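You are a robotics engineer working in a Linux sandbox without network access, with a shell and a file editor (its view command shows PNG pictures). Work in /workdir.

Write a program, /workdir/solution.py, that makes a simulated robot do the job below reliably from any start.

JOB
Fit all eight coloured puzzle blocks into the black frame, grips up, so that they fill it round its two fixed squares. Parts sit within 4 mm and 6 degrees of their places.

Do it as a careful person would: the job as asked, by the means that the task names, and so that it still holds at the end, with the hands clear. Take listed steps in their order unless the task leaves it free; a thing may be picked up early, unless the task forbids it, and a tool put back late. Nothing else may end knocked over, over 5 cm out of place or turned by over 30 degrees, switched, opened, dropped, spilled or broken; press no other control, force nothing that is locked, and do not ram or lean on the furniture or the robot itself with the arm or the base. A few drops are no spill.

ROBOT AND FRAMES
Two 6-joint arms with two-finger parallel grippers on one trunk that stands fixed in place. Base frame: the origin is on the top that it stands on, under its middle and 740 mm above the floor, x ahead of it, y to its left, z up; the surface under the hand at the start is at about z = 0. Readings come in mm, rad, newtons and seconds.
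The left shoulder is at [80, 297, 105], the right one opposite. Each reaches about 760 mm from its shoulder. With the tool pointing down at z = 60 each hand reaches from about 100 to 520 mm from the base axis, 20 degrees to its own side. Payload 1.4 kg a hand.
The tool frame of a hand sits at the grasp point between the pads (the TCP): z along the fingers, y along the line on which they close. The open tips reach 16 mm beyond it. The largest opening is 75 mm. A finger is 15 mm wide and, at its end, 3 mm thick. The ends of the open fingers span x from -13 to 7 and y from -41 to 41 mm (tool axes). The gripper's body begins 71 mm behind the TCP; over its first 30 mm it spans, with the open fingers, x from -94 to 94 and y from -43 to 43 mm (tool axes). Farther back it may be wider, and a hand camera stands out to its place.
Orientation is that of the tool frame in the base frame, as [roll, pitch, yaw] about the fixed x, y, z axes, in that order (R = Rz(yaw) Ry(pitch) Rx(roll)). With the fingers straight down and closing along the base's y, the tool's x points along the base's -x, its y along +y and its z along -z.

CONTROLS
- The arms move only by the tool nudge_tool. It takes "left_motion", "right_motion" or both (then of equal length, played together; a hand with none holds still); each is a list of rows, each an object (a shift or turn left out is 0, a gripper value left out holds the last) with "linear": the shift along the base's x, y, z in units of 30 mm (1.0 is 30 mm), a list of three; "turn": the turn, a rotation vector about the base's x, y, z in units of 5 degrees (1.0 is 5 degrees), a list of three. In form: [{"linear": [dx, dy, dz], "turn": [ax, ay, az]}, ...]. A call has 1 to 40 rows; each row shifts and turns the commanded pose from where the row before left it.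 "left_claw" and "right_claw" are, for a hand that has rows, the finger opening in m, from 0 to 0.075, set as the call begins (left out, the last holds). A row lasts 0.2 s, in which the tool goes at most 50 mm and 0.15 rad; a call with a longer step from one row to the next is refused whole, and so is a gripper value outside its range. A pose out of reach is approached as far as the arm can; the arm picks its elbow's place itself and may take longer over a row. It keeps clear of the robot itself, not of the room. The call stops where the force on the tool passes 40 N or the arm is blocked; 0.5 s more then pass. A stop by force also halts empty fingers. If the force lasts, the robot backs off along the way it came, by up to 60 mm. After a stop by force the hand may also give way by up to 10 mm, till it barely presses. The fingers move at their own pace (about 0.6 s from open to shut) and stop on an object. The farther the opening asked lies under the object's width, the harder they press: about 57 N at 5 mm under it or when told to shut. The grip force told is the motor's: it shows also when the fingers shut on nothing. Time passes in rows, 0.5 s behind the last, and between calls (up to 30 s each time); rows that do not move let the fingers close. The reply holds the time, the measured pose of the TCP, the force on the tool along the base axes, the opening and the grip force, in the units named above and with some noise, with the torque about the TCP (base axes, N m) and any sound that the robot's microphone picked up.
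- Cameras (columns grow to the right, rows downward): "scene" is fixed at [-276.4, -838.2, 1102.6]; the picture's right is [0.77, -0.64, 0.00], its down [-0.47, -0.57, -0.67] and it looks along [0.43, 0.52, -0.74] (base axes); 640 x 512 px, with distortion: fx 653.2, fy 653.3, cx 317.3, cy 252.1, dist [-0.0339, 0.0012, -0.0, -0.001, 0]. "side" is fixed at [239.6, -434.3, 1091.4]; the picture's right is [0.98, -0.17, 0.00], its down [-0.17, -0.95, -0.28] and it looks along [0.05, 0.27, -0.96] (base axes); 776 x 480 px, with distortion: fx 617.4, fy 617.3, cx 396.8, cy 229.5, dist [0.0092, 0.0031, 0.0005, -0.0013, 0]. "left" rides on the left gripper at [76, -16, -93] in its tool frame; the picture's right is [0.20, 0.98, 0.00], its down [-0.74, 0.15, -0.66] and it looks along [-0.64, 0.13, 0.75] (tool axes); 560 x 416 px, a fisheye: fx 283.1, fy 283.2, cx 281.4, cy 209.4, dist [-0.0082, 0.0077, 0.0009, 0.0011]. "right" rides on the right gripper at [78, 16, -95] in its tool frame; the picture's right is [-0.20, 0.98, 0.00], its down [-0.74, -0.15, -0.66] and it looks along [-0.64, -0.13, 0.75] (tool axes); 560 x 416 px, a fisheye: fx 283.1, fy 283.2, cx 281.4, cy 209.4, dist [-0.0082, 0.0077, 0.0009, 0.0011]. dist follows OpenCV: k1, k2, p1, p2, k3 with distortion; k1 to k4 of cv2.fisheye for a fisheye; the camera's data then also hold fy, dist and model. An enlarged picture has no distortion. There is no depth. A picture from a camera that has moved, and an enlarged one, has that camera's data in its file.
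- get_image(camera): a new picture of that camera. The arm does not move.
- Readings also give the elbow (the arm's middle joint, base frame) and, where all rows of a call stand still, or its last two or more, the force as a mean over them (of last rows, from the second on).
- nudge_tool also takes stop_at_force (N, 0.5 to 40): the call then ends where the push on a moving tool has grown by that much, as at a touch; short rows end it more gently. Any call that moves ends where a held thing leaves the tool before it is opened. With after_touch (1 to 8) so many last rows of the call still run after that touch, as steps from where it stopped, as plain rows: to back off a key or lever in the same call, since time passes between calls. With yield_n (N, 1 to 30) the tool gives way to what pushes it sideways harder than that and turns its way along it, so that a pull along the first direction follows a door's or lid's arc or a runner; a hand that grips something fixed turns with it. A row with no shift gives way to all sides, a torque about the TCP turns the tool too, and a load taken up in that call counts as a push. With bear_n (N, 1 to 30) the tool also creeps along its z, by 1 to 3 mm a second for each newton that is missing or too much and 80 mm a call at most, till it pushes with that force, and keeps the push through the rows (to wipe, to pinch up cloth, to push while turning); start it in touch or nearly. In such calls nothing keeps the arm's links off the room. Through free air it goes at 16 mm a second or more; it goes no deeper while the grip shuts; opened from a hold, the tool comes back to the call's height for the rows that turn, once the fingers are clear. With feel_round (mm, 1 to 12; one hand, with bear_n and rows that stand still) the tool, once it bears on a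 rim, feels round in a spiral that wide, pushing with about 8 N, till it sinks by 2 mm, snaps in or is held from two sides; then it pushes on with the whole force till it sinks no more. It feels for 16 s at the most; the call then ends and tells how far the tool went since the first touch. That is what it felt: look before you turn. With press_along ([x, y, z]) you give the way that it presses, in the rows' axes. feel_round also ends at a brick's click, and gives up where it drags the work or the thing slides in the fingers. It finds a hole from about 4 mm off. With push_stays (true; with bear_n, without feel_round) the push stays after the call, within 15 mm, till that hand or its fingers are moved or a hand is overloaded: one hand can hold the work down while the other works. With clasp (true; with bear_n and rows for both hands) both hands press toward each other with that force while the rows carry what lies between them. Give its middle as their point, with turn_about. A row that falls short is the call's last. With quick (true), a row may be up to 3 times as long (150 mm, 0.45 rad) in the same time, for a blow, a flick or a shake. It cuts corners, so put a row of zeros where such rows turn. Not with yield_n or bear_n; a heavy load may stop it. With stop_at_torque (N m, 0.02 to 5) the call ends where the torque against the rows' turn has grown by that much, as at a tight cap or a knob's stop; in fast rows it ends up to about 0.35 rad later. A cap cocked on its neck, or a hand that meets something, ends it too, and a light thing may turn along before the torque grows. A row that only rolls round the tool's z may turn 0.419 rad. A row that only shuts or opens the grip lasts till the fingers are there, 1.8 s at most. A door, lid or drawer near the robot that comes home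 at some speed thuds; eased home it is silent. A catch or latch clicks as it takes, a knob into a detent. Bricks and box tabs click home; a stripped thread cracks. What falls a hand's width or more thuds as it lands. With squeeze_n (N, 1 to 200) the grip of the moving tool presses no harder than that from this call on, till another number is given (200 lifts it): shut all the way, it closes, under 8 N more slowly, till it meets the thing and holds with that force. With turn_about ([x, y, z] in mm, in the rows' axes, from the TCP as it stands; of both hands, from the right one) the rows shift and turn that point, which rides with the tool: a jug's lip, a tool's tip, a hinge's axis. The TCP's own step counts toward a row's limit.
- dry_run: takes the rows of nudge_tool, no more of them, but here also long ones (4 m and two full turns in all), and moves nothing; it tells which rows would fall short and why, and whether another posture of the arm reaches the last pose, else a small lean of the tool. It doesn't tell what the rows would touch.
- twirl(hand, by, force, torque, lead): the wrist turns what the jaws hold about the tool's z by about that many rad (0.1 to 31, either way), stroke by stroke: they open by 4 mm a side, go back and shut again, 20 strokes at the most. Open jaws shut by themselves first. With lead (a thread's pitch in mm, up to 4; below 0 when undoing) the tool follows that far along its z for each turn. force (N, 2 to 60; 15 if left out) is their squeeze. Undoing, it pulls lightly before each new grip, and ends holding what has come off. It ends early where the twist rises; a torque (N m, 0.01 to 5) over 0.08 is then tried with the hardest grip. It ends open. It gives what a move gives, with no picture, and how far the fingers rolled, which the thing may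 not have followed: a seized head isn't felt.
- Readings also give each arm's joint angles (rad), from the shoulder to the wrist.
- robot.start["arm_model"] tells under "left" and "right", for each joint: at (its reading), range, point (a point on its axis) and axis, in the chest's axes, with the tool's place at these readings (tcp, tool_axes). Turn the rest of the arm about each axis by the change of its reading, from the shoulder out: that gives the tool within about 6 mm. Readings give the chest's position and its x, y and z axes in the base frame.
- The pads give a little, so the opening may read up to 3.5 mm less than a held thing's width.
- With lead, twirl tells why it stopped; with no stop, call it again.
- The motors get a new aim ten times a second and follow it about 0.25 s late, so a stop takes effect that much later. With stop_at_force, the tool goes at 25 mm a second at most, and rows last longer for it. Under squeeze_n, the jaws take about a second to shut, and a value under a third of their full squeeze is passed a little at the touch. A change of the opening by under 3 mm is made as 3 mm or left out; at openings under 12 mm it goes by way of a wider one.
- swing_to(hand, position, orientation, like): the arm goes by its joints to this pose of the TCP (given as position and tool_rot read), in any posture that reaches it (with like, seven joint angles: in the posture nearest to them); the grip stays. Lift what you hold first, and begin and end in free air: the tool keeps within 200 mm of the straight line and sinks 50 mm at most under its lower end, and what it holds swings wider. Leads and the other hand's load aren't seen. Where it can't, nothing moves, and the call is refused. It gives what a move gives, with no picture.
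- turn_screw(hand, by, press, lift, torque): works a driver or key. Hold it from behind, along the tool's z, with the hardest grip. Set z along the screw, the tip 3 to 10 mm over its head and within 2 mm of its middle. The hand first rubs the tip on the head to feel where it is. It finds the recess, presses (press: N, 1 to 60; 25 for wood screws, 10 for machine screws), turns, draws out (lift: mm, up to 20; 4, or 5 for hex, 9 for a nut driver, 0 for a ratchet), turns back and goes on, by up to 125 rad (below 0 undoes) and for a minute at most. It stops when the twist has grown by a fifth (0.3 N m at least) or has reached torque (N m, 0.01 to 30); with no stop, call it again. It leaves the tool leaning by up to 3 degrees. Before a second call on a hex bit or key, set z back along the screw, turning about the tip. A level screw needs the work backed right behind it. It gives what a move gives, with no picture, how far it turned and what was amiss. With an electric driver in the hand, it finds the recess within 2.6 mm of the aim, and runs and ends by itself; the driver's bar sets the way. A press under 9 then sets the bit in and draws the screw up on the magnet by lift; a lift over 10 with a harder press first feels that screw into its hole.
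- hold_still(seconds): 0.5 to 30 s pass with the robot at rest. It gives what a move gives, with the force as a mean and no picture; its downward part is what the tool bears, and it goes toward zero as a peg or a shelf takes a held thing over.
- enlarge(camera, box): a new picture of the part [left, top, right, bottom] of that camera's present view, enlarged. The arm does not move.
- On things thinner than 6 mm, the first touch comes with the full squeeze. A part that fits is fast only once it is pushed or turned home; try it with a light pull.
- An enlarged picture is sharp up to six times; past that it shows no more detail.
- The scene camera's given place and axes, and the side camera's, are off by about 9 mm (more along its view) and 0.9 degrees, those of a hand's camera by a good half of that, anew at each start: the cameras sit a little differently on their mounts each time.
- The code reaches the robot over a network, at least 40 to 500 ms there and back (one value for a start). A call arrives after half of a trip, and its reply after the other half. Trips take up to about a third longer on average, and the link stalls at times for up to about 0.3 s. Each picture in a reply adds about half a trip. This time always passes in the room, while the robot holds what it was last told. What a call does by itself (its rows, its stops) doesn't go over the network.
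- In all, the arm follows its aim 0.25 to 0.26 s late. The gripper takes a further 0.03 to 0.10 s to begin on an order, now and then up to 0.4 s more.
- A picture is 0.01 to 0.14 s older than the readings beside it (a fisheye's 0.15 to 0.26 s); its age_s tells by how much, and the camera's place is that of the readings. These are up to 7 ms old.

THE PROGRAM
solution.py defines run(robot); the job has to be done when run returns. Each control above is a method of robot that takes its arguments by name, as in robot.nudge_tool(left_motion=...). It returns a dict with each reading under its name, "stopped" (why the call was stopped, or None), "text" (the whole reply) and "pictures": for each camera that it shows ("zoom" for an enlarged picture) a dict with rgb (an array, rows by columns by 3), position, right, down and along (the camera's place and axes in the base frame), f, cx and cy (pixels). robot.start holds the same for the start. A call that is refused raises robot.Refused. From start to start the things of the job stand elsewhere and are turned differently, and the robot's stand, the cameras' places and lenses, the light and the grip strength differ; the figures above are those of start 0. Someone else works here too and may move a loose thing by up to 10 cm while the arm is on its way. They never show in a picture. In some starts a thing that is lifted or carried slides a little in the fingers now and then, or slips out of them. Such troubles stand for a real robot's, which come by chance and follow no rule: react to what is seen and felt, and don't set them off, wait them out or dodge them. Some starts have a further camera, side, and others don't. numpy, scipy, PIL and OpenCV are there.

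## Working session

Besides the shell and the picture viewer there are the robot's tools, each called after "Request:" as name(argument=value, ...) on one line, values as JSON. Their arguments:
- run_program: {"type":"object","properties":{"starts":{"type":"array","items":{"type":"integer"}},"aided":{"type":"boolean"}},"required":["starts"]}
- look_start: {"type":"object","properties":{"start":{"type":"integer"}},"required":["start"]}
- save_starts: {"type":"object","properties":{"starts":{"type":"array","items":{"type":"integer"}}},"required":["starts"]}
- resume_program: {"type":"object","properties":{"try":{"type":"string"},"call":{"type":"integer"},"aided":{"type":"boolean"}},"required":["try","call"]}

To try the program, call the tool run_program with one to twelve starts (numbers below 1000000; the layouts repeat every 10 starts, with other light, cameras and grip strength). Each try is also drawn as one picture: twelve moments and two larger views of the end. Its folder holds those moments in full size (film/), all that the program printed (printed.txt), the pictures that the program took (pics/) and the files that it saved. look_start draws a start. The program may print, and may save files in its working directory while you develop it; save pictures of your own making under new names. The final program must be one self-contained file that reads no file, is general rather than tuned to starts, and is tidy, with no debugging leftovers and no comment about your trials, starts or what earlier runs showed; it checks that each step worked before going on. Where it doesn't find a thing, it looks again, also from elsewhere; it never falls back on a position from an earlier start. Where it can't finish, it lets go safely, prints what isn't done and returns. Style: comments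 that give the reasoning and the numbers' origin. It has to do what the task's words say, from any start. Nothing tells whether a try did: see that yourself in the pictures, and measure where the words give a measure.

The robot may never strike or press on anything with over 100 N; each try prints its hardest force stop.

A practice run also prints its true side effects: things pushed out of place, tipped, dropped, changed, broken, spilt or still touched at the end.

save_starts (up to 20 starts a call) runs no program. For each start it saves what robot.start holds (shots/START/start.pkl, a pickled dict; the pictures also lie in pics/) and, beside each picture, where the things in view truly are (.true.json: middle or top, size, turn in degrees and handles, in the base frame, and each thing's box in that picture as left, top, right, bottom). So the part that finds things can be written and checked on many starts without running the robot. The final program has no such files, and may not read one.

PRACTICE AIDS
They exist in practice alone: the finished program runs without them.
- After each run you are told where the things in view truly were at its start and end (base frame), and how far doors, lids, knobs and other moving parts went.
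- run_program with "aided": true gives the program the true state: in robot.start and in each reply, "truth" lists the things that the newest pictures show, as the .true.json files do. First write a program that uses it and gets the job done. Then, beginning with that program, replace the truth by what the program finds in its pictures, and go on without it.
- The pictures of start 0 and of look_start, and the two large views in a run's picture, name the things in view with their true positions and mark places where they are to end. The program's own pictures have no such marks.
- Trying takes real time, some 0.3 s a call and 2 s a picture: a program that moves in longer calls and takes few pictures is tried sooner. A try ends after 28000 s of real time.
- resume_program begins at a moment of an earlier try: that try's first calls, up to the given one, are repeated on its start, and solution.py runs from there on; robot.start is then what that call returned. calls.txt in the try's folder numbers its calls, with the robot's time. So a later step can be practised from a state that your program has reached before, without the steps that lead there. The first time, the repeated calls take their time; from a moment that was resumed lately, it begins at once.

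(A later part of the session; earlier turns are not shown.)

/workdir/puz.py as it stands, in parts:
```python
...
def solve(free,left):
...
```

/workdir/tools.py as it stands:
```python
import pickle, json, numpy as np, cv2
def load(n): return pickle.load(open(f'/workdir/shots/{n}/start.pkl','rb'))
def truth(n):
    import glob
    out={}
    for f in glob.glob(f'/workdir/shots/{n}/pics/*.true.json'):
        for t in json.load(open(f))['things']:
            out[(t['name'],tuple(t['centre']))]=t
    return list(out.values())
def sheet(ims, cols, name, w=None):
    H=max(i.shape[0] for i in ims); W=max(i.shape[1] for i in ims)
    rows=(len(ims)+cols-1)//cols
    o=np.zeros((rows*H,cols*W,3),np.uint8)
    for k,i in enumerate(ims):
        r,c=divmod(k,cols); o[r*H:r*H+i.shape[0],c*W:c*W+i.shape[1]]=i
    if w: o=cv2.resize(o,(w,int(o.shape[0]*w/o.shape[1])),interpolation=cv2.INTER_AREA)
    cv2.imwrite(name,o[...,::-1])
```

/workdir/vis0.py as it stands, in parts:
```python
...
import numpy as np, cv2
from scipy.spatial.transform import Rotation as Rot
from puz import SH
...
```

View /workdir/view/a.png

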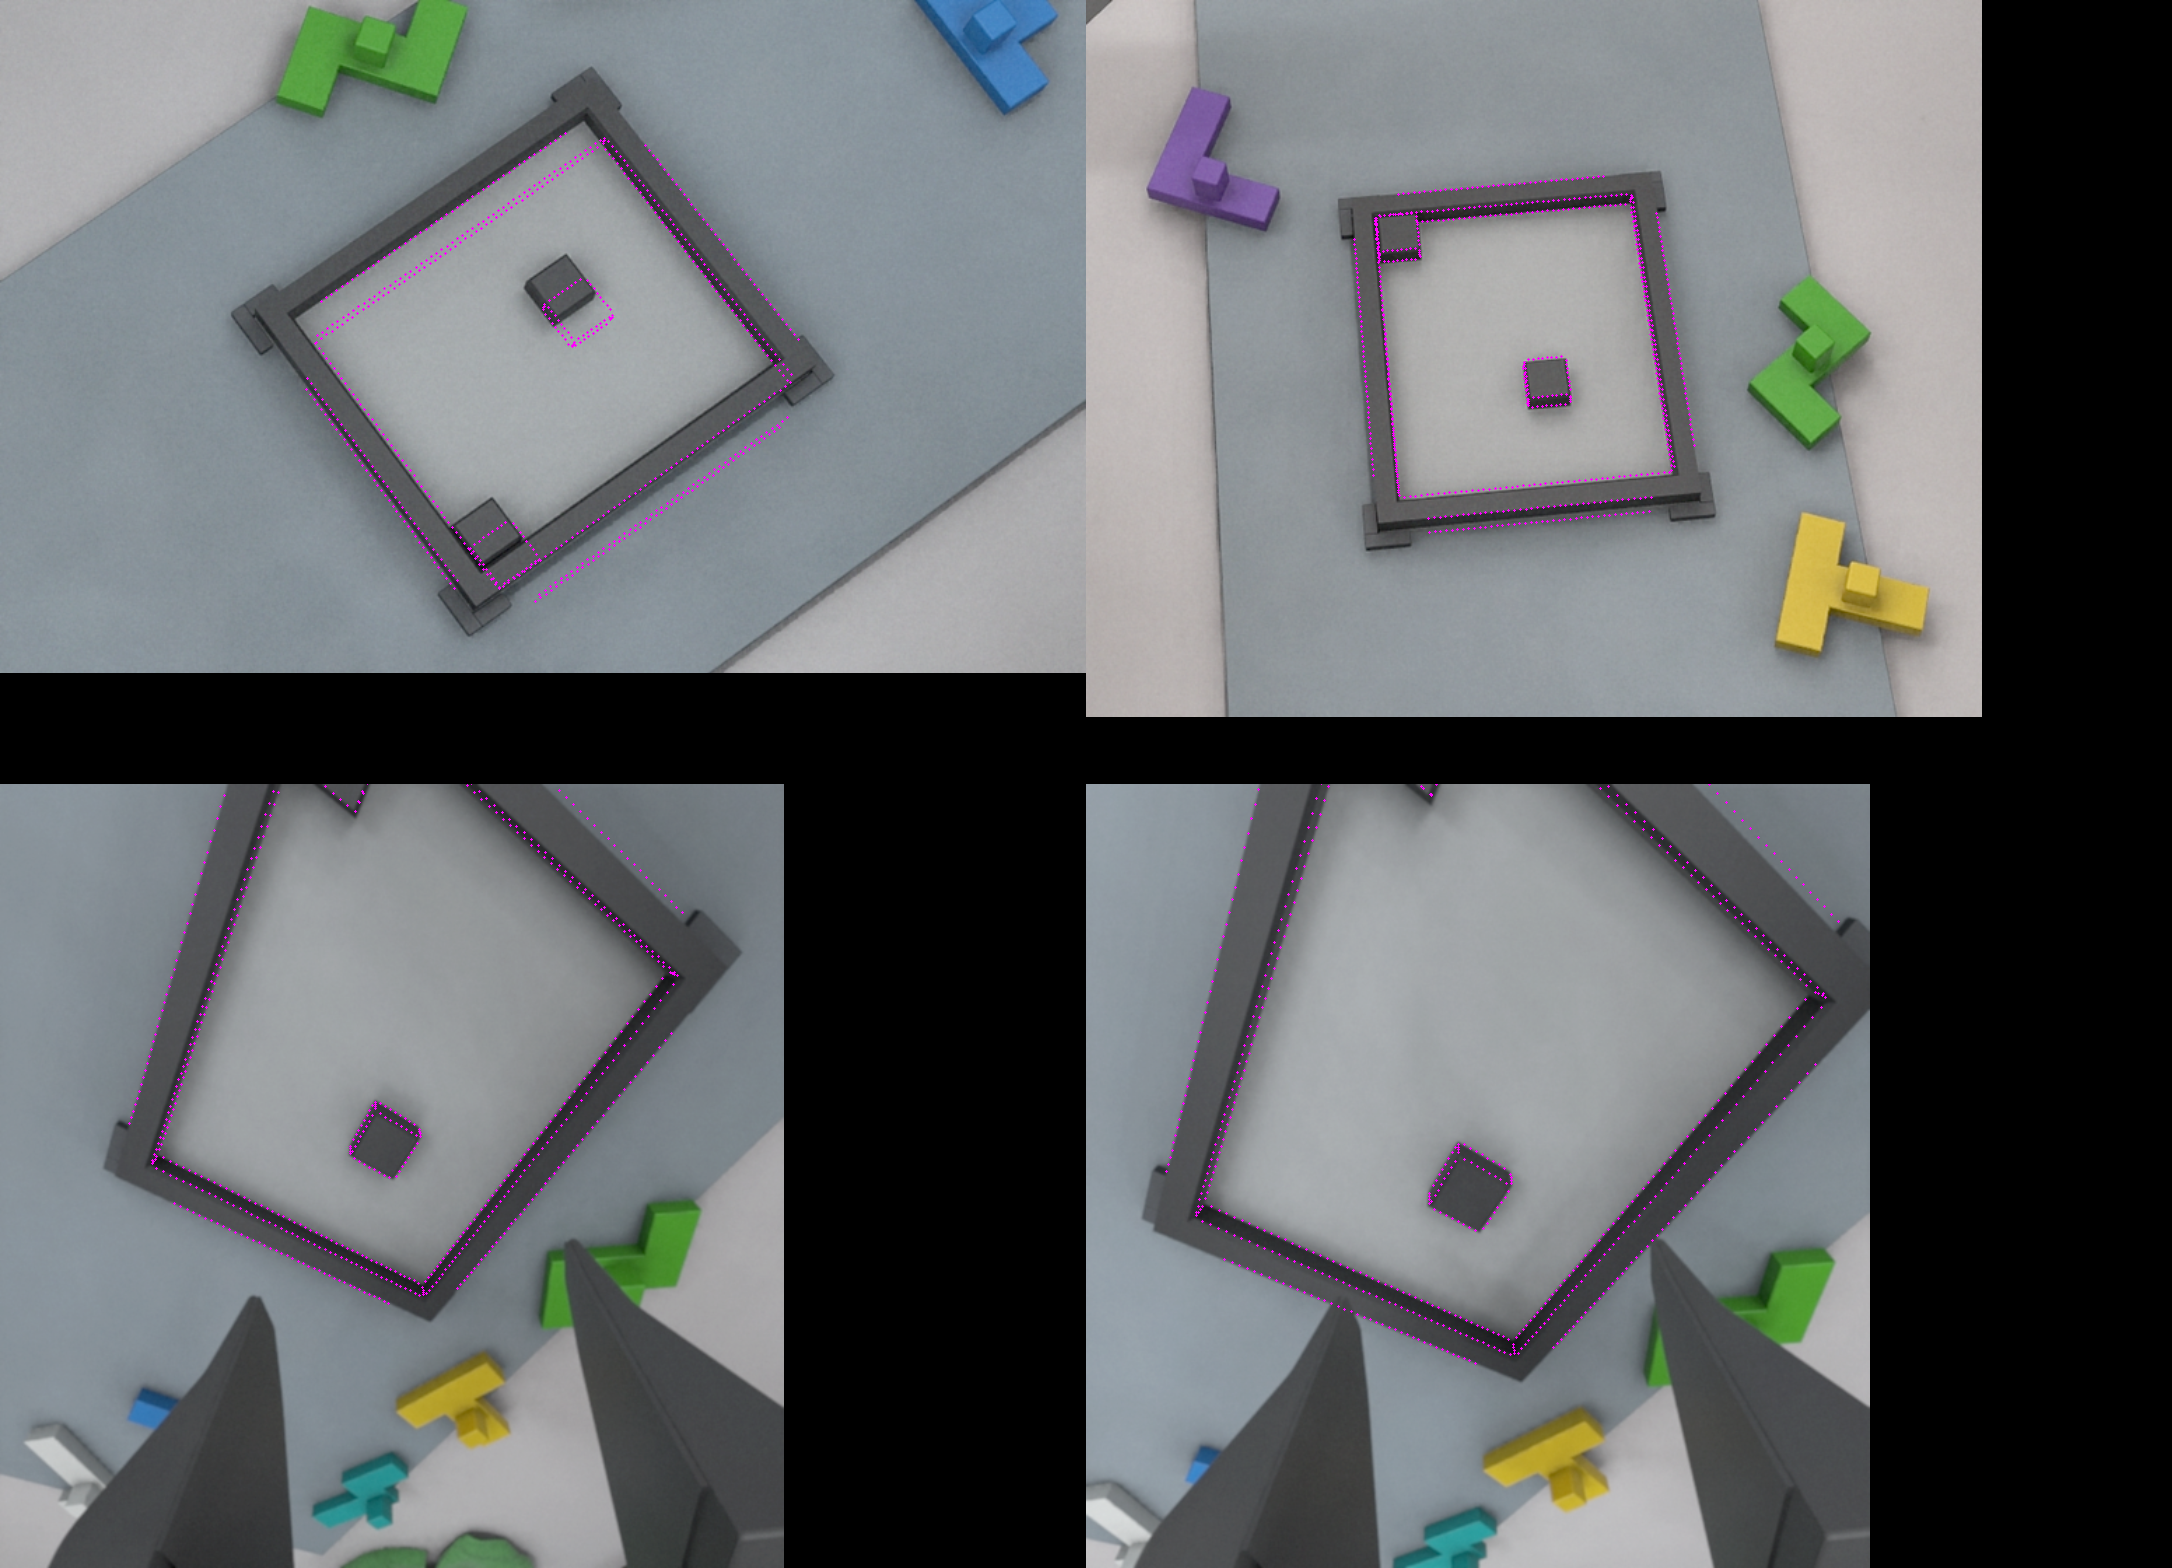

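```bash
mkdir -p /workdir/src; cd /workdir; cat > src/a_geom.py <<'EOF'
import itertools

import cv2
import numpy as np
from scipy.spatial.transform import Rotation

# ---------------------------------------------------------------- the parts (mm)
CELL, COLUMNS, ROWS = 20.0, 7, 6
GAP = 0.5
THICK, GRIP, TALL = 12.0, 6.5, 28.0
WALL, FLOOR, RIM = 10.0, 4.0, 16.0
BOARD_Z = 8.0
SHAPES = {
    "red": [(0, 0), (-1, 0), (1, 0), (2, 0), (0, 1)],
    "orange": [(0, 0), (-1, 0), (1, 0), (-1, 1), (1, 1)],
    "yellow": [(0, 0), (0, 1), (-1, -1), (0, -1), (1, -1)],
    "green": [(0, 0), (-1, 0), (1, 0), (1, 1), (-1, -1)],
    "teal": [(0, 0), (1, 0), (2, 0), (0, -1), (-1, -1)],
    "blue": [(0, 0), (-1, 0), (1, 0), (0, -1), (1, -1)],
    "purple": [(0, 0), (0, 1), (0, -1), (-1, -1), (-2, -1)],
    "white": [(0, 0), (1, 0), (-1, 0), (-2, 0), (1, -1)],
}
HUES = {"red": 2, "orange": 23, "yellow": 48, "green": 108, "teal": 175, "blue": 212, "purple": 268}
UP = np.array([0.0, 0.0, 1.0])


# ---------------------------------------------------------------- rigid poses (4 x 4)
def pose(shift=(0, 0, 0), turn=(0, 0, 0)):
    """A pose from a shift and a rotation vector."""
    T = np.eye(4)
    T[:3, :3] = cv2.Rodrigues(np.array(turn, float))[0]
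    T[:3, 3] = shift
    return T


def inverse(T):
    out = np.eye(4)
    out[:3, :3] = T[:3, :3].T
    out[:3, 3] = -T[:3, :3].T @ T[:3, 3]
    return out


def moved(T, points):
    return np.asarray(points) @ T[:3, :3].T + T[:3, 3]


def turn_of(T):
    return Rotation.from_matrix(T[:3, :3]).as_rotvec()


def six(T):
    return np.r_[T[:3, 3], turn_of(T)]


def yaw_of(T):
    return np.arctan2(T[1, 0] - T[0, 1], T[0, 0] + T[1, 1])


def tilt_of(T):
    return np.arccos(np.clip(T[2, 2], -1, 1))


def unit(v):
    return v / (np.linalg.norm(v, axis=-1, keepdims=True) + 1e-12)


# ---------------------------------------------------------------- solid models
def rectangle(x, y, half_x, half_y):
    return np.array([[x - half_x, y - half_y], [x + half_x, y - half_y],
                     [x + half_x, y + half_y], [x - half_x, y + half_y]])


def outline(cells):
    """The corners of a block's outline, anticlockwise, GAP inside its cells."""
    after = {}
    for x, y in cells:
        for dx, dy in ((0, -1), (1, 0), (0, 1), (-1, 0)):
            if (x + dx, y + dy) not in cells:
                after[2 * x + dx + dy, 2 * y + dy - dx] = (2 * x + dx - dy, 2 * y + dy + dx)
    ring = [min(after)]
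    while after[ring[-1]] != ring[0]:
        ring.append(after[ring[-1]])
    ring = np.array(ring, float)
    way = np.sign(np.roll(ring, -1, 0) - ring)
    inward = np.c_[-way[:, 1], way[:, 0]]
    corners = ring * CELL / 2 + GAP * (inward + np.roll(inward, 1, 0))
    return corners[(way != np.roll(way, 1, 0)).any(1)]


def prism_edges(corners, low, high, foot=-1, spare=1.0):
    """Samples along a prism's edges: point, direction and the two faces' normals.

    foot is +1 where the prism stands on more of the same solid; spare is left free at each corner."""
    out = []
    sides = np.roll(corners, -1, 0) - corners
    ways = np.c_[unit(sides), np.zeros(len(sides))]
    normals = np.cross(ways, UP)
    for i, corner in enumerate(corners):
        length = np.linalg.norm(sides[i])
        for s in np.linspace(spare + 0.5, length - spare - 0.5, 6 * round(length / CELL)):
            x, y = corner + s * ways[i, :2]
            out += [((x, y, high), ways[i], UP, normals[i]), ((x, y, low), ways[i], normals[i], foot * UP)]
        if spare < 2:
            out += [((*corner, z), UP, normals[i], normals[i - 1]) for z in np.linspace(low, high, 6)[1:-1]]
    return out


class Solid:
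    """Edge samples to fit a part by, and boxes that tell what it hides."""

    def __init__(self, name, edges, boxes):
        self.name = name
        self.points, self.ways, self.first, self.second = np.array(edges, float).transpose(1, 0, 2)
        self.boxes = np.array(boxes, float)
        self.corners = np.array([list(itertools.product(*box.T)) for box in self.boxes])

    def crossed(self, points, eye):
        """Whether each line of sight meets the solid before its point, and whether behind it."""
        step = eye - points
        step = 1 / np.where(np.abs(step) < 1e-9, 1e-9, step)
        enter, leave = -np.inf, np.inf
        for k in range(3):
            a, b = ((self.boxes[:, side, k, None] - points[:, k]) * step[:, k] for side in (0, 1))
            enter, leave = np.maximum(enter, np.minimum(a, b)), np.minimum(leave, np.maximum(a, b))
        met = leave > enter
        return (met & (leave > 0) & (enter < 1)).any(0), (met & (leave <= 0)).any(0)


def block_solid(name):
    """A block; its origin is under the middle of its grip."""
    cells, half = SHAPES[name], CELL / 2 - GAP
    boxes = [[(-GRIP, -GRIP, THICK), (GRIP, GRIP, TALL)]]
    spans = [(a, b) for a in cells for b in cells if a != b and a[0] <= b[0] and a[1] <= b[1]
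             and all((x, y) in cells for x in range(a[0], b[0] + 1) for y in range(a[1], b[1] + 1))]
    for a, b in spans:
        if not any((c, d) != (a, b) and min(*np.subtract(a, c), *np.subtract(d, b)) >= 0 for c, d in spans):
            boxes.append([(*(CELL * np.array(a) - half), 0), (*(CELL * np.array(b) + half), THICK)])
    edges = prism_edges(outline(cells), 0, THICK) + prism_edges(rectangle(0, 0, GRIP, GRIP), THICK, TALL, foot=1)
    return Solid(name, edges, boxes)


def cell_centre(cell):
    return CELL * (np.array(cell, float) - [(COLUMNS - 1) / 2, (ROWS - 1) / 2])


def frame_solid(fixed):
    """The frame with the given fixed squares; its origin is in the middle of its floor."""
    x, y = COLUMNS * CELL / 2 + GAP, ROWS * CELL / 2 + GAP
    X, Y, top, half = x + WALL, y + WALL, RIM - FLOOR, CELL / 2 - GAP
    # The outer edges are left out near the corners, where the board's black stops touch them.
    edges = prism_edges(rectangle(0, 0, x, y)[::-1], 0, top) + prism_edges(rectangle(0, 0, X, Y), -FLOOR, top, spare=22)
    boxes = [[(-X, -Y, 0), (-x, Y, top)], [(x, -Y, 0), (X, Y, top)],
             [(-X, -Y, 0), (X, -y, top)], [(-X, y, 0), (X, Y, top)]]
    boxes += [[(-X, -Y, -FLOOR), (-x - WALL / 2, Y, 1)], [(x + WALL / 2, -Y, -FLOOR), (X, Y, 1)],
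              [(-X, -Y, -FLOOR), (X, -y - WALL / 2, 1)], [(-X, y + WALL / 2, -FLOOR), (X, Y, 1)]]
    for cell in fixed:
        centre = cell_centre(cell)
        edges += prism_edges(rectangle(*centre, half, half), 0, top)
        boxes.append([(*(centre - half), 0), (*(centre + half), top)])
    solid = Solid("frame", edges, boxes)
    # The inner walls' feet would otherwise seem hidden from nowhere; nothing else lies under the floor.
    return solid


BLOCKS = {name: block_solid(name) for name in SHAPES}
EOF
cat > src/b_view.py <<'EOF'


# ---------------------------------------------------------------- pictures
class View:
    """A picture with its lens model and the camera's pose as the robot gives it."""

    def __init__(self, picture):
        self.rgb = picture["rgb"].astype(np.float32)
        self.size = np.array(self.rgb.shape[1::-1])
        self.focal = np.array([picture["f"], picture.get("fy", picture["f"])])
        self.centre = np.array([picture["cx"], picture["cy"]])
        self.fisheye = picture.get("model") == "fisheye"
        self.dist = np.array(picture.get("dist", np.zeros(4)))
        self.pose = pose(picture["position"])
        axes = np.array([picture["right"], picture["down"], picture["along"]]).T
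        self.pose[:3, :3] = Rotation.from_matrix(axes).as_matrix()
        self.masked = np.zeros(self.rgb.shape[:2], np.uint8)  # pixels that show the hand or nothing
        self.maps = {}

    def bend(self, square):
        k = self.dist
        return 1 + square * (k[0] + square * (k[1] + self.fisheye * square * (k[2] + square * k[3])))

    def project(self, points):
        """Pixels of points given in the camera's frame."""
        if self.fisheye:
            radius = np.hypot(points[..., :1], points[..., 1:2]) + 1e-9
            flat = points[..., :2] * np.arctan2(radius, points[..., 2:]) / radius
        else:
            flat = np.clip(points[..., :2] / np.maximum(points[..., 2:], 1e-3), -3, 3)
        return flat * self.bend((flat ** 2).sum(-1, keepdims=True)) * self.focal + self.centre

    def rays(self, pixels):
        flat = bent = (np.asarray(pixels, float) - self.centre) / self.focal
        for _ in range(4):
            flat = bent / self.bend((flat ** 2).sum(-1, keepdims=True))
        if not self.fisheye:
            return unit(np.concatenate([flat, np.ones_like(flat[..., :1])], -1))
        angle = np.linalg.norm(flat, axis=-1, keepdims=True)
        return np.concatenate([unit(flat) * np.sin(angle), np.cos(angle)], -1)

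    def on_level(self, pixels, z):
        """Where the pixels' lines of sight meet the height z, in the base frame."""
        rays = self.rays(pixels) @ self.pose[:3, :3].T
        return self.pose[:3, 3] + rays * (z - self.pose[2, 3]) / np.minimum(rays[..., 2:], -1e-3)

    def shows(self, pixels, margin=0):
        inside = ((pixels >= margin) & (pixels <= self.size - 1 - margin)).all(-1)
        x, y = np.moveaxis(np.clip(pixels, 0, self.size - 1).round().astype(int), -1, 0)
        return inside & (self.masked[y, x] == 0)

    def likeness(self, name):
        """For each pixel, from 0 to 1, how much it looks like the named part."""
        if not self.maps:
            smooth = cv2.GaussianBlur(self.rgb, (0, 0), 0.7)
            hue, saturation, value = cv2.split(cv2.cvtColor(smooth / 255, cv2.COLOR_RGB2HSV))
            plain = (saturation < 0.35) & (value > 0.22) & (self.masked == 0)
            level = np.median(value[plain]) if plain.any() else 0.5
            self.maps = {"hue": hue, "value": value / level, "saturation": saturation,
                         "vivid": ramp(saturation, 0.3, 0.55) * ramp(saturation * value / level, 0.08, 0.2)}
        if name not in self.maps:
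            value, vivid = self.maps["value"], self.maps["vivid"]
            if name == "frame":
                found = ramp(value, 0.7, 0.45) * (1 - vivid)
            elif name == "white":
                found = ramp(value, 1.05, 1.3) * ramp(self.maps["saturation"], 0.3, 0.2)
            else:
                def away(hue):
                    return np.abs((self.maps["hue"] - hue + 180) % 360 - 180)
                rival = np.min([away(hue) for other, hue in HUES.items() if other != name], 0)
                found = vivid * ramp(rival - away(HUES[name]), -4, 4) * ramp(away(HUES[name]), 35, 25)
            self.maps[name] = found.astype(np.float32)
        return self.maps[name]


def ramp(x, zero, one):
    return np.clip((x - zero) / (one - zero), 0, 1)


def sample(image, pixels):
    return cv2.remap(image, np.float32(pixels), None, cv2.INTER_LINEAR, borderMode=cv2.BORDER_REPLICATE)


# ---------------------------------------------------------------- fitting solids to edges
class Body:
    """A solid at a pose, with the spread (shift and turn along its own axes) that the pose may be off."""

    def __init__(self, solid, at, spread=None):
        self.solid, self.at, self.expected, self.spread = solid, at.copy(), at.copy(), spread
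        self.seen = self.matched = 0

    @property
    def support(self):
        return self.matched / max(self.seen, 1)


def visible_edges(view, camera, body, bodies, margin):
    """A body's edge samples that the picture shows: indices, pixels, outward normals, and which are outline."""
    solid, T = body.solid, inverse(camera) @ body.at
    lifted = solid.points + 0.03 * (solid.first + solid.second)
    hidden, backed = solid.crossed(lifted, inverse(T)[:3, 3])
    index = np.flatnonzero(~hidden & view.shows(view.project(moved(T, solid.points)), margin))
    for other in bodies:
        if other is not body and len(index):
            back = inverse(other.at)
            index = index[~other.solid.crossed(moved(back @ body.at, lifted[index]), moved(back, camera[:3, 3]))[0]]
    points = solid.points[index]
    pixels = view.project(moved(T, points))
    along = unit(view.project(moved(T, points + 0.1 * solid.ways[index])) - pixels)
    normals = along[:, ::-1] * [1, -1]
    away = solid.second[index] + np.where(backed[index, None], -1, 1) * solid.first[index]
    normals *= np.sign(((view.project(moved(T, points + 0.1 * away)) - pixels) * normals).sum(1, keepdims=True))
    return index, pixels, normals, ~backed[index]


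def find_steps(image, pixels, normals, reach, falling):
    """The nearest clear step across each edge sample: its offset in pixels and its strength."""
    offsets = np.arange(-reach - 1.25, reach + 1.3, 0.5)
    line = pixels[:, None] + normals[:, None] * offsets[:, None]
    beside = (normals[:, ::-1] * [1.2, -1.2])[:, None]
    profile = (sample(image, line - beside) + sample(image, line) + sample(image, line + beside)) / 3
    step = profile[:, :-3] - profile[:, 3:]
    step = np.maximum(step, 0) if falling else np.linalg.norm(step, axis=2)
    middles = offsets[:-3] + 0.75
    peaks = step[:, 1:-1] * ((step[:, 1:-1] >= step[:, 2:]) & (step[:, 1:-1] > step[:, :-2]))
    best = (peaks * np.exp(-(middles[1:-1] / reach) ** 2)).argmax(1)
    rows = np.arange(len(best))
    before, top, after = (step[rows, best + k] for k in range(3))
    shift = np.clip(0.25 * (before - after) / np.minimum(before - 2 * top + after, -1e-9), -0.5, 0.5)
    return middles[best + 1] + shift, peaks[rows, best]


def match_edges(view, camera, bodies, reach):
    """Pairs each body's visible edge samples with places in the picture.

    A long reach follows only the outline in the part's own colour, which nothing else is mistaken for.
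    A short one takes every edge, save those that have another too close beside them."""
    edges = [visible_edges(view, camera, body, bodies, 3) for body in bodies]
    all_pixels, all_normals = (np.concatenate([e[k] for e in edges]) for k in (1, 2))
    tree = cKDTree(all_pixels) if len(all_pixels) else None
    matches = []
    for body, (index, pixels, normals, rim) in zip(bodies, edges):
        if reach > FINE_REACH:
            keep = body.solid.first[index, 2] > 0.5 if body.solid.name == "white" else rim
        elif len(index):
            near = np.minimum(tree.query(pixels, 8, distance_upper_bound=8)[1], len(all_pixels) - 1)
            apart = all_pixels[near] - pixels[:, None]
            across = np.abs((apart * normals[:, None]).sum(2))
            parallel = np.abs((all_normals[near] * normals[:, None]).sum(2)) > 0.9
            keep = ~(parallel & (across > 0.3) & (across < 3) & (np.linalg.norm(apart, axis=2) < 8)).any(1)
        else:
            keep = rim
        index, pixels, normals, rim = index[keep], pixels[keep], normals[keep], rim[keep]
        offset = weight = np.zeros(0)
        if len(index) and reach > FINE_REACH:
            offset, strength = find_steps(view.likeness(body.solid.name), pixels, normals, reach, True)
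            weight = ramp(strength, 0.08, 0.3)
        elif len(index):
            offset, strength = find_steps(view.rgb, pixels, normals, reach, False)
            weight = ramp(strength, 4, 25)
        matches.append((index, pixels + normals * offset[:, None], normals, weight, rim))
    return matches


FINE_REACH = 3


def refine(view, bodies, reaches, camera=None, camera_spread=None):
    """Moves the bodies that have a spread, and the camera if it has one, till the edges fit. Returns the camera."""
    camera = expected = view.pose if camera is None else camera
    size = 6 * len(bodies) + 6
    for reach in reaches:
        matches = match_edges(view, camera, bodies, reach)
        for round_ in range(3):
            scale = 0.3 * reach / (1 + round_ / 2)
            normal, pull = np.zeros((size, size)), np.zeros(size)
            for k, (body, (index, found, normals, weight, rim)) in enumerate(zip(bodies, matches)):
                T = inverse(camera) @ body.at
                own = body.solid.points[index]
                points = moved(T, own)
                pixels = view.project(points)
                miss = ((found - pixels) * normals).sum(1)
                slope = np.array([((view.project(points + 0.01 * axis) - pixels) * normals).sum(1)
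                                  for axis in np.eye(3)]).T * 100
                own_slope = slope @ T[:3, :3]
                J = np.c_[own_slope, np.cross(own, own_slope), -slope, -np.cross(points, slope)]
                # Neighbouring samples err alike, so each counts as if it were a pixel or more off.
                w = weight / (1 + (miss / scale) ** 2) / max(1, scale) ** 2
                rows = np.r_[6 * k:6 * k + 6, size - 6:size]
                normal[np.ix_(rows, rows)] += J.T @ (J * w[:, None])
                pull[rows] += J.T @ (w * miss)
                body.seen, body.matched = len(index), int(((np.abs(miss) < 1) & (weight > 0.1)).sum())
                body.miss = miss
            priors = [(b.spread, inverse(b.expected) @ b.at) for b in bodies] + [(camera_spread, inverse(expected) @ camera)]
            for k, (spread, off) in enumerate(priors):
                rows = np.arange(6 * k, 6 * k + 6)
                stiffness = 1e12 if spread is None else 1 / np.square(spread)
                normal[rows, rows] += stiffness
                pull[rows] -= stiffness * six(off)
            steps = np.linalg.solve(normal, pull).reshape(-1, 6)
            for body, step in zip(bodies, steps):
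                body.at = body.at @ pose(step[:3], step[3:])
            camera = camera @ pose(steps[-1, :3], steps[-1, 3:])
    return camera
EOF
sed -i 's/^from scipy.spatial.transform import Rotation/from scipy.spatial import cKDTree\nfrom scipy.spatial.transform import Rotation/' src/a_geom.py
cat > dev.py <<'EOF'
import os
os.environ['OMP_NUM_THREADS']=os.environ['OPENBLAS_NUM_THREADS']='1'
import glob, time
from tools import *
for _f in sorted(glob.glob('/workdir/src/[a-y]_*.py')): exec(compile(open(_f).read(),_f,'exec'))
np.set_printoptions(precision=3,suppress=True,linewidth=170)
def overlay(view,bodies,camera=None,z=1.5,gamma=.7):
    camera=view.pose if camera is None else camera
    im=cv2.resize((255*(view.rgb/255)**gamma).astype(np.uint8),None,fx=z,fy=z,interpolation=cv2.INTER_CUBIC)
    m=cv2.resize(view.masked,im.shape[1::-1],interpolation=cv2.INTER_NEAREST)
    cv2.drawContours(im,cv2.findContours(m,cv2.RETR_LIST,cv2.CHAIN_APPROX_NONE)[0],-1,(0,255,255),1)
    for b in bodies:
        i,px,n,rim=visible_edges(view,camera,b,bodies,0)
        for u,r in zip(px,rim): cv2.circle(im,tuple(int(round(x)) for x in (u+.5)*z-.5),1,(255,0,255) if r else (255,255,0),-1)
    return im
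EOF
cat > t1.py <<'EOF'
from dev import *
import dev
st,LOG=pickle.load(open('runs/004_start5/log.pkl','rb'))
Z=[r['pictures']['zoom'] for n,k,r in LOG if n=='enlarge']
ims=[]
for fl,rim in [(4,16),(6,16),(4,14)]:
  dev.FLOOR=fl; dev.RIM=rim
  fr=frame_solid([(0,0),(4,3)]); F=pose([378,-237,12],[0,0,-np.pi/4])
  for z in [Z[16],Z[17],Z[18],Z[19]]:
    v=View(z); b=Body(fr,F,[30,30,30,.1,.1,.1]); t=time.time()
    refine(v,[b],[40,30,20,12,8,5,5,3,2,2]); print(fl,rim,six(b.at),b.seen,b.matched,np.median(np.abs(b.miss)).round(2),round(time.time()-t,2))
    if (fl,rim)==(6,16): ims.append(overlay(v,[b],z=1.2))
sheet(ims,2,'view/a.png')
EOF
time python3 t1.py
```

```text
4 16 [ 376.405 -231.556   12.788    0.014   -0.011   -0.783] 462 347 0.27 0.08
4 16 [ 369.166 -236.956   15.901    0.002    0.021   -0.783] 430 352 0.2 0.06
4 16 [ 373.265 -234.959    6.537   -0.031    0.044   -0.758] 468 281 0.47 0.05
4 16 [ 375.87  -234.805    6.214   -0.031    0.043   -0.757] 456 270 0.6 0.05
6 16 [ 375.54  -231.404   16.741    0.005    0.008   -0.782] 454 372 0.19 0.05
6 16 [ 369.52  -237.297   17.907   -0.002    0.011   -0.784] 429 386 0.19 0.06
6 16 [ 373.317 -234.949    8.115   -0.027    0.041   -0.758] 414 338 0.2 0.05
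6 16 [ 375.876 -234.878    7.582   -0.024    0.038   -0.756] 453 363 0.36 0.04
4 14 [ 375.604 -231.421   16.556    0.005    0.007   -0.782] 454 374 0.19 0.08
4 14 [ 372.568 -242.821   30.578   -0.006   -0.015   -0.787] 429 353 0.39 0.08
4 14 [ 373.317 -234.949    8.115   -0.027    0.041   -0.758] 414 338 0.2 0.08
4 14 [ 375.876 -234.878    7.582   -0.024    0.038   -0.756] 453 363 0.36 0.08
real	0m2.137s
user	0m1.572s
sys	0m0.384s
```

View /workdir/view/a.png

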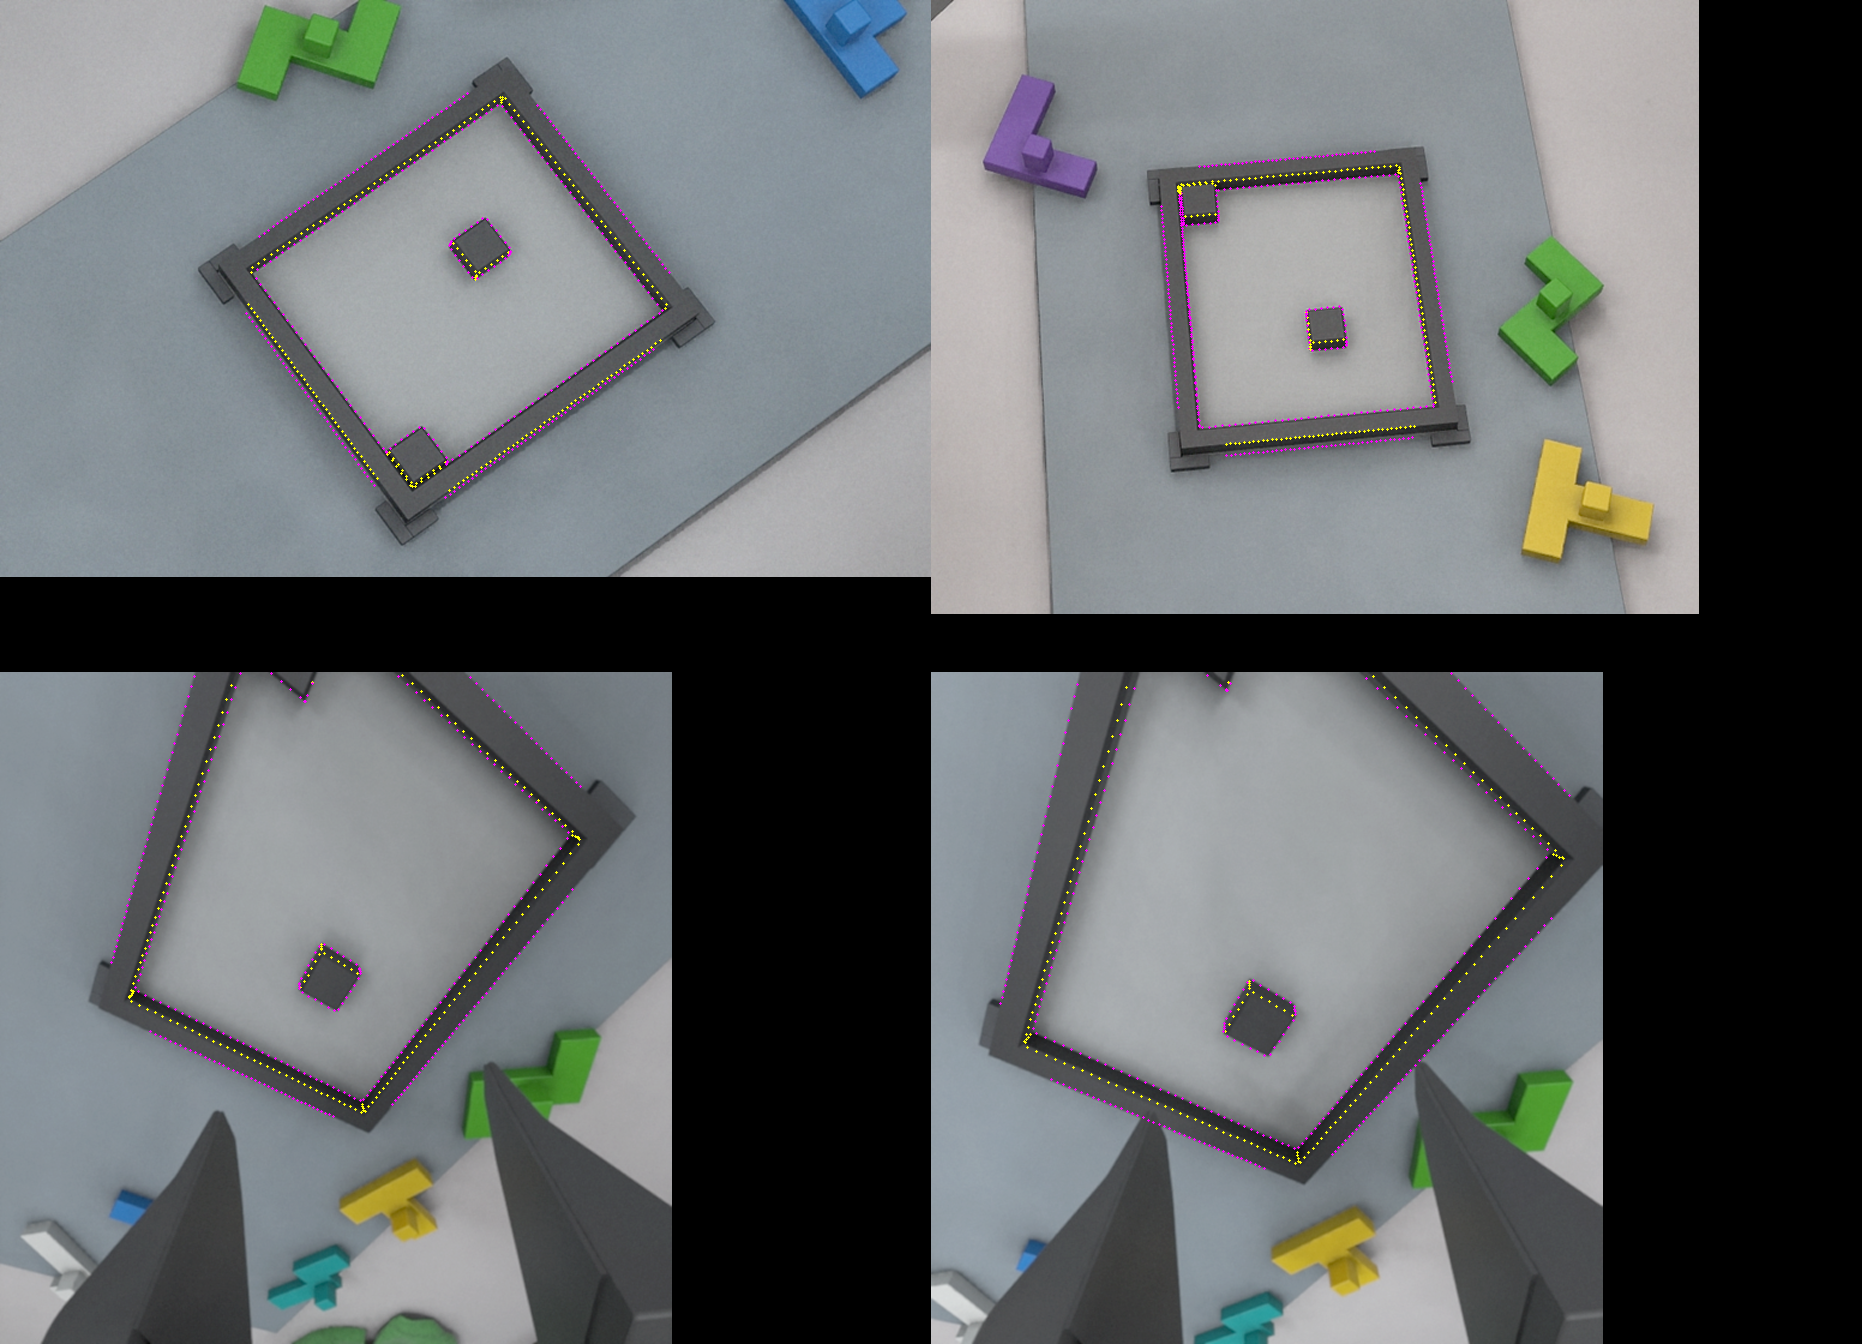

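```bash
cd /workdir; cat > t1.py <<'EOF'
from dev import *
import dev
st,LOG=pickle.load(open('runs/004_start5/log.pkl','rb'))
Z=[r['pictures']['zoom'] for n,k,r in LOG if n=='enlarge']
def fsolid(ix,iy,wall,top,sq,sqtop,low):
    X,Y=ix+wall,iy+wall
    e=prism_edges(rectangle(0,0,ix,iy)[::-1],0,top)+prism_edges(rectangle(0,0,X,Y),low,top,spare=22)
    B=[[(-X,-Y,0),(-ix,Y,top)],[(ix,-Y,0),(X,Y,top)],[(-X,-Y,0),(X,-iy,top)],[(-X,iy,0),(X,Y,top)]]
    for c in [(0,0),(4,3)]:
        c=cell_centre(c); e+=prism_edges(rectangle(*c,sq,sq),0,sqtop); B.append([(*(c-sq),0),(*(c+sq),sqtop)])
    return Solid('frame',e,B)
def calib(items,make,g,free,reaches=(5,3,3,3,2,2,2,2)):
    """items: (view, body, key); make(key,g)->solid; last param is an outline bias in px"""
    g=np.array(g,float); bias=0
    for r in reaches:
        A=[];y=[];W=[]
        for k,(v,b,key) in enumerate(items):
            b.solid=make(key,g); refine(v,[b],[r])
            (i,f,n,w,rim),=match_edges(v,v.pose,[b],min(r,3))
            res=lambda s,T:((f-v.project(moved(inverse(v.pose)@T,s.points[i])))*n).sum(1)
            e=res(b.solid,b.at); J=np.zeros((len(e),len(free)+1+6*len(items)))
            for a,j in enumerate(free): J[:,a]=(e-res(make(key,g+.01*np.eye(len(g))[j]),b.at))/.01
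            J[:,len(free)]=rim
            for j in range(6): d=np.eye(6)[j]*1e-4; J[:,len(free)+1+6*k+j]=(e-res(b.solid,b.at@pose(d[:3],d[3:])))/1e-4
            A.append(J);y.append(e);W.append(w)
        A=np.vstack(A);y=np.concatenate(y);W=np.concatenate(W); x=np.zeros(A.shape[1])
        for it in range(6):
            w=W/(1+((y-A@x)/.4)**2); H=A.T@(A*w[:,None]); x=np.linalg.solve(H+1e-3*np.eye(len(x)),A.T@(w*y))
        g[free]+=x[:len(free)]
        for k,(v,b,key) in enumerate(items): d=x[len(free)+1+6*k:][:6]; b.at=b.at@pose(d[:3],d[3:])
    print(g,'bias',x[len(free)].round(2),'med',np.median(np.abs(y-A@x)).round(3),'sd',.2*np.sqrt(np.diag(np.linalg.inv(H))[:len(free)+1])); return g
if __name__=='__main__':
    g=[70.5,60.5,10,10,9.5,10,0]; F=pose([378,-237,12],[0,0,-np.pi/4]); items=[]
    for z in [Z[16],Z[17],Z[18],Z[19],Z[30],Z[50]]:
        v=View(z); b=Body(fsolid(*g),F,[30,30,30,.1,.1,.1]); refine(v,[b],[40,30,20,12,8,5,5,3]); items.append((v,b,0))
    calib(items,lambda k,g:fsolid(*g),g,[1,2,3,4,5,6])
    calib(items[:2],lambda k,g:fsolid(*g),g,[1,2,3,4,5,6])
    calib(items[2:],lambda k,g:fsolid(*g),g,[1,2,3,4,5])
    def bs(name,g):
        dev.GAP,dev.THICK,dev.GRIP,dev.TALL=g; return block_solid(name)
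    items=[]; g=[.5,10,6.5,28]; ims=[]
    order='red green blue orange yellow white purple teal'.split()
    for k,t in enumerate([t for t in st['truth'] if t['name']=='puzzle block']):
        for z in Z[2*k:2*k+2]:
            v=View(z); best=None; s=bs(order[k],g)
            lk=v.likeness(order[k]); n,lab,stt,cen=cv2.connectedComponentsWithStats((lk>.5).astype(np.uint8)); c=cen[1+stt[1:,4].argmax()]
            c=v.on_level(c,20)
            for a in range(4):
                T=pose(c,[0,0,np.radians(t['yaw']+90*a)])@pose(-np.r_[np.mean(SHAPES[order[k]],0)*20,12])
                b=Body(s,T,[30,30,3,.1,.1,.1]); refine(v,[b],[25,15,10,6,4,3,2])
                if best is None or b.support>best.support: best=b
            print(order[k],round(best.support,2),six(best.at),t['yaw'],np.degrees(yaw_of(best.at)).round(1))
            if best.support>.5: items.append((v,best,order[k]))
    calib(items,bs,g,[0,1,2,3])
EOF
time python3 t1.py
```

```text
[70.5   60.488 10.202 10.455  9.596  9.593  0.599] bias -0.14 med 0.112 sd [0.007 0.01  0.034 0.009 0.047 0.069 0.021]
[70.5   60.618  8.288 14.125  8.653 15.337  3.043] bias 0.4 med 0.147 sd [0.021 0.034 0.118 0.023 0.138 0.134 0.055]
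[70.5   60.491 10.216 10.329  9.566  9.548  0.   ] bias -0.1 med 0.121 sd [0.007 0.012 0.047 0.01  0.062 0.032]
red 0.9 [177.065 -17.355   8.104   0.002  -0.012  -0.424] 66.0 -24.3
red 0.89 [167.009 -19.034   9.388   0.015   0.022  -0.421] 66.0 -24.1
green 0.89 [ 482.175 -152.48     8.742   -0.014   -0.024    1.407] -9.0 80.6
green 0.84 [ 474.355 -157.257    9.387    0.016   -0.012    1.407] -9.0 80.6
blue 0.92 [ 529.789 -388.314    6.467   -0.011   -0.003    0.76 ] -137.0 43.6
blue 0.88 [ 521.468 -393.363    9.078   -0.012    0.019    0.762] -137.0 43.7
orange 0.54 [  68.725 -144.656   11.503   -0.084    0.122   -0.086] -94.0 -5.0
orange 0.91 [  60.681 -145.794    8.741    0.164   -0.121   -0.082] -94.0 -4.7
yellow 0.87 [ 561.542 -230.276    8.383    0.014   -0.01    -1.138] -65.0 -65.2
yellow 0.88 [ 553.695 -235.238    8.009   -0.003    0.033   -1.136] -65.0 -65.1
white 0.09 [ 578.885 -542.283    8.026   -0.016   -0.006   -0.018] -1.0 -1.0
white 0.22 [ 572.564 -527.419    7.991    0.027   -0.055    3.111] -1.0 178.3
purple 0.88 [ 213.436 -260.399    9.57     0.037   -0.      -1.187] -69.0 -68.0
purple 0.84 [ 204.586 -264.293   10.682   -0.004    0.021   -1.196] -69.0 -68.5
teal 0.86 [ 631.325 -301.11     7.814    0.018   -0.011   -1.236] 109.0 -70.8
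teal 0.81 [ 623.175 -306.626    8.358   -0.018    0.036   -1.228] 109.0 -70.4
[ 0.487  9.171  6.115 26.072] bias 0.22 med 0.151 sd [0.009 0.036 0.006 0.046 0.032]
real	0m10.734s
user	0m10.200s
sys	0m0.558s
```

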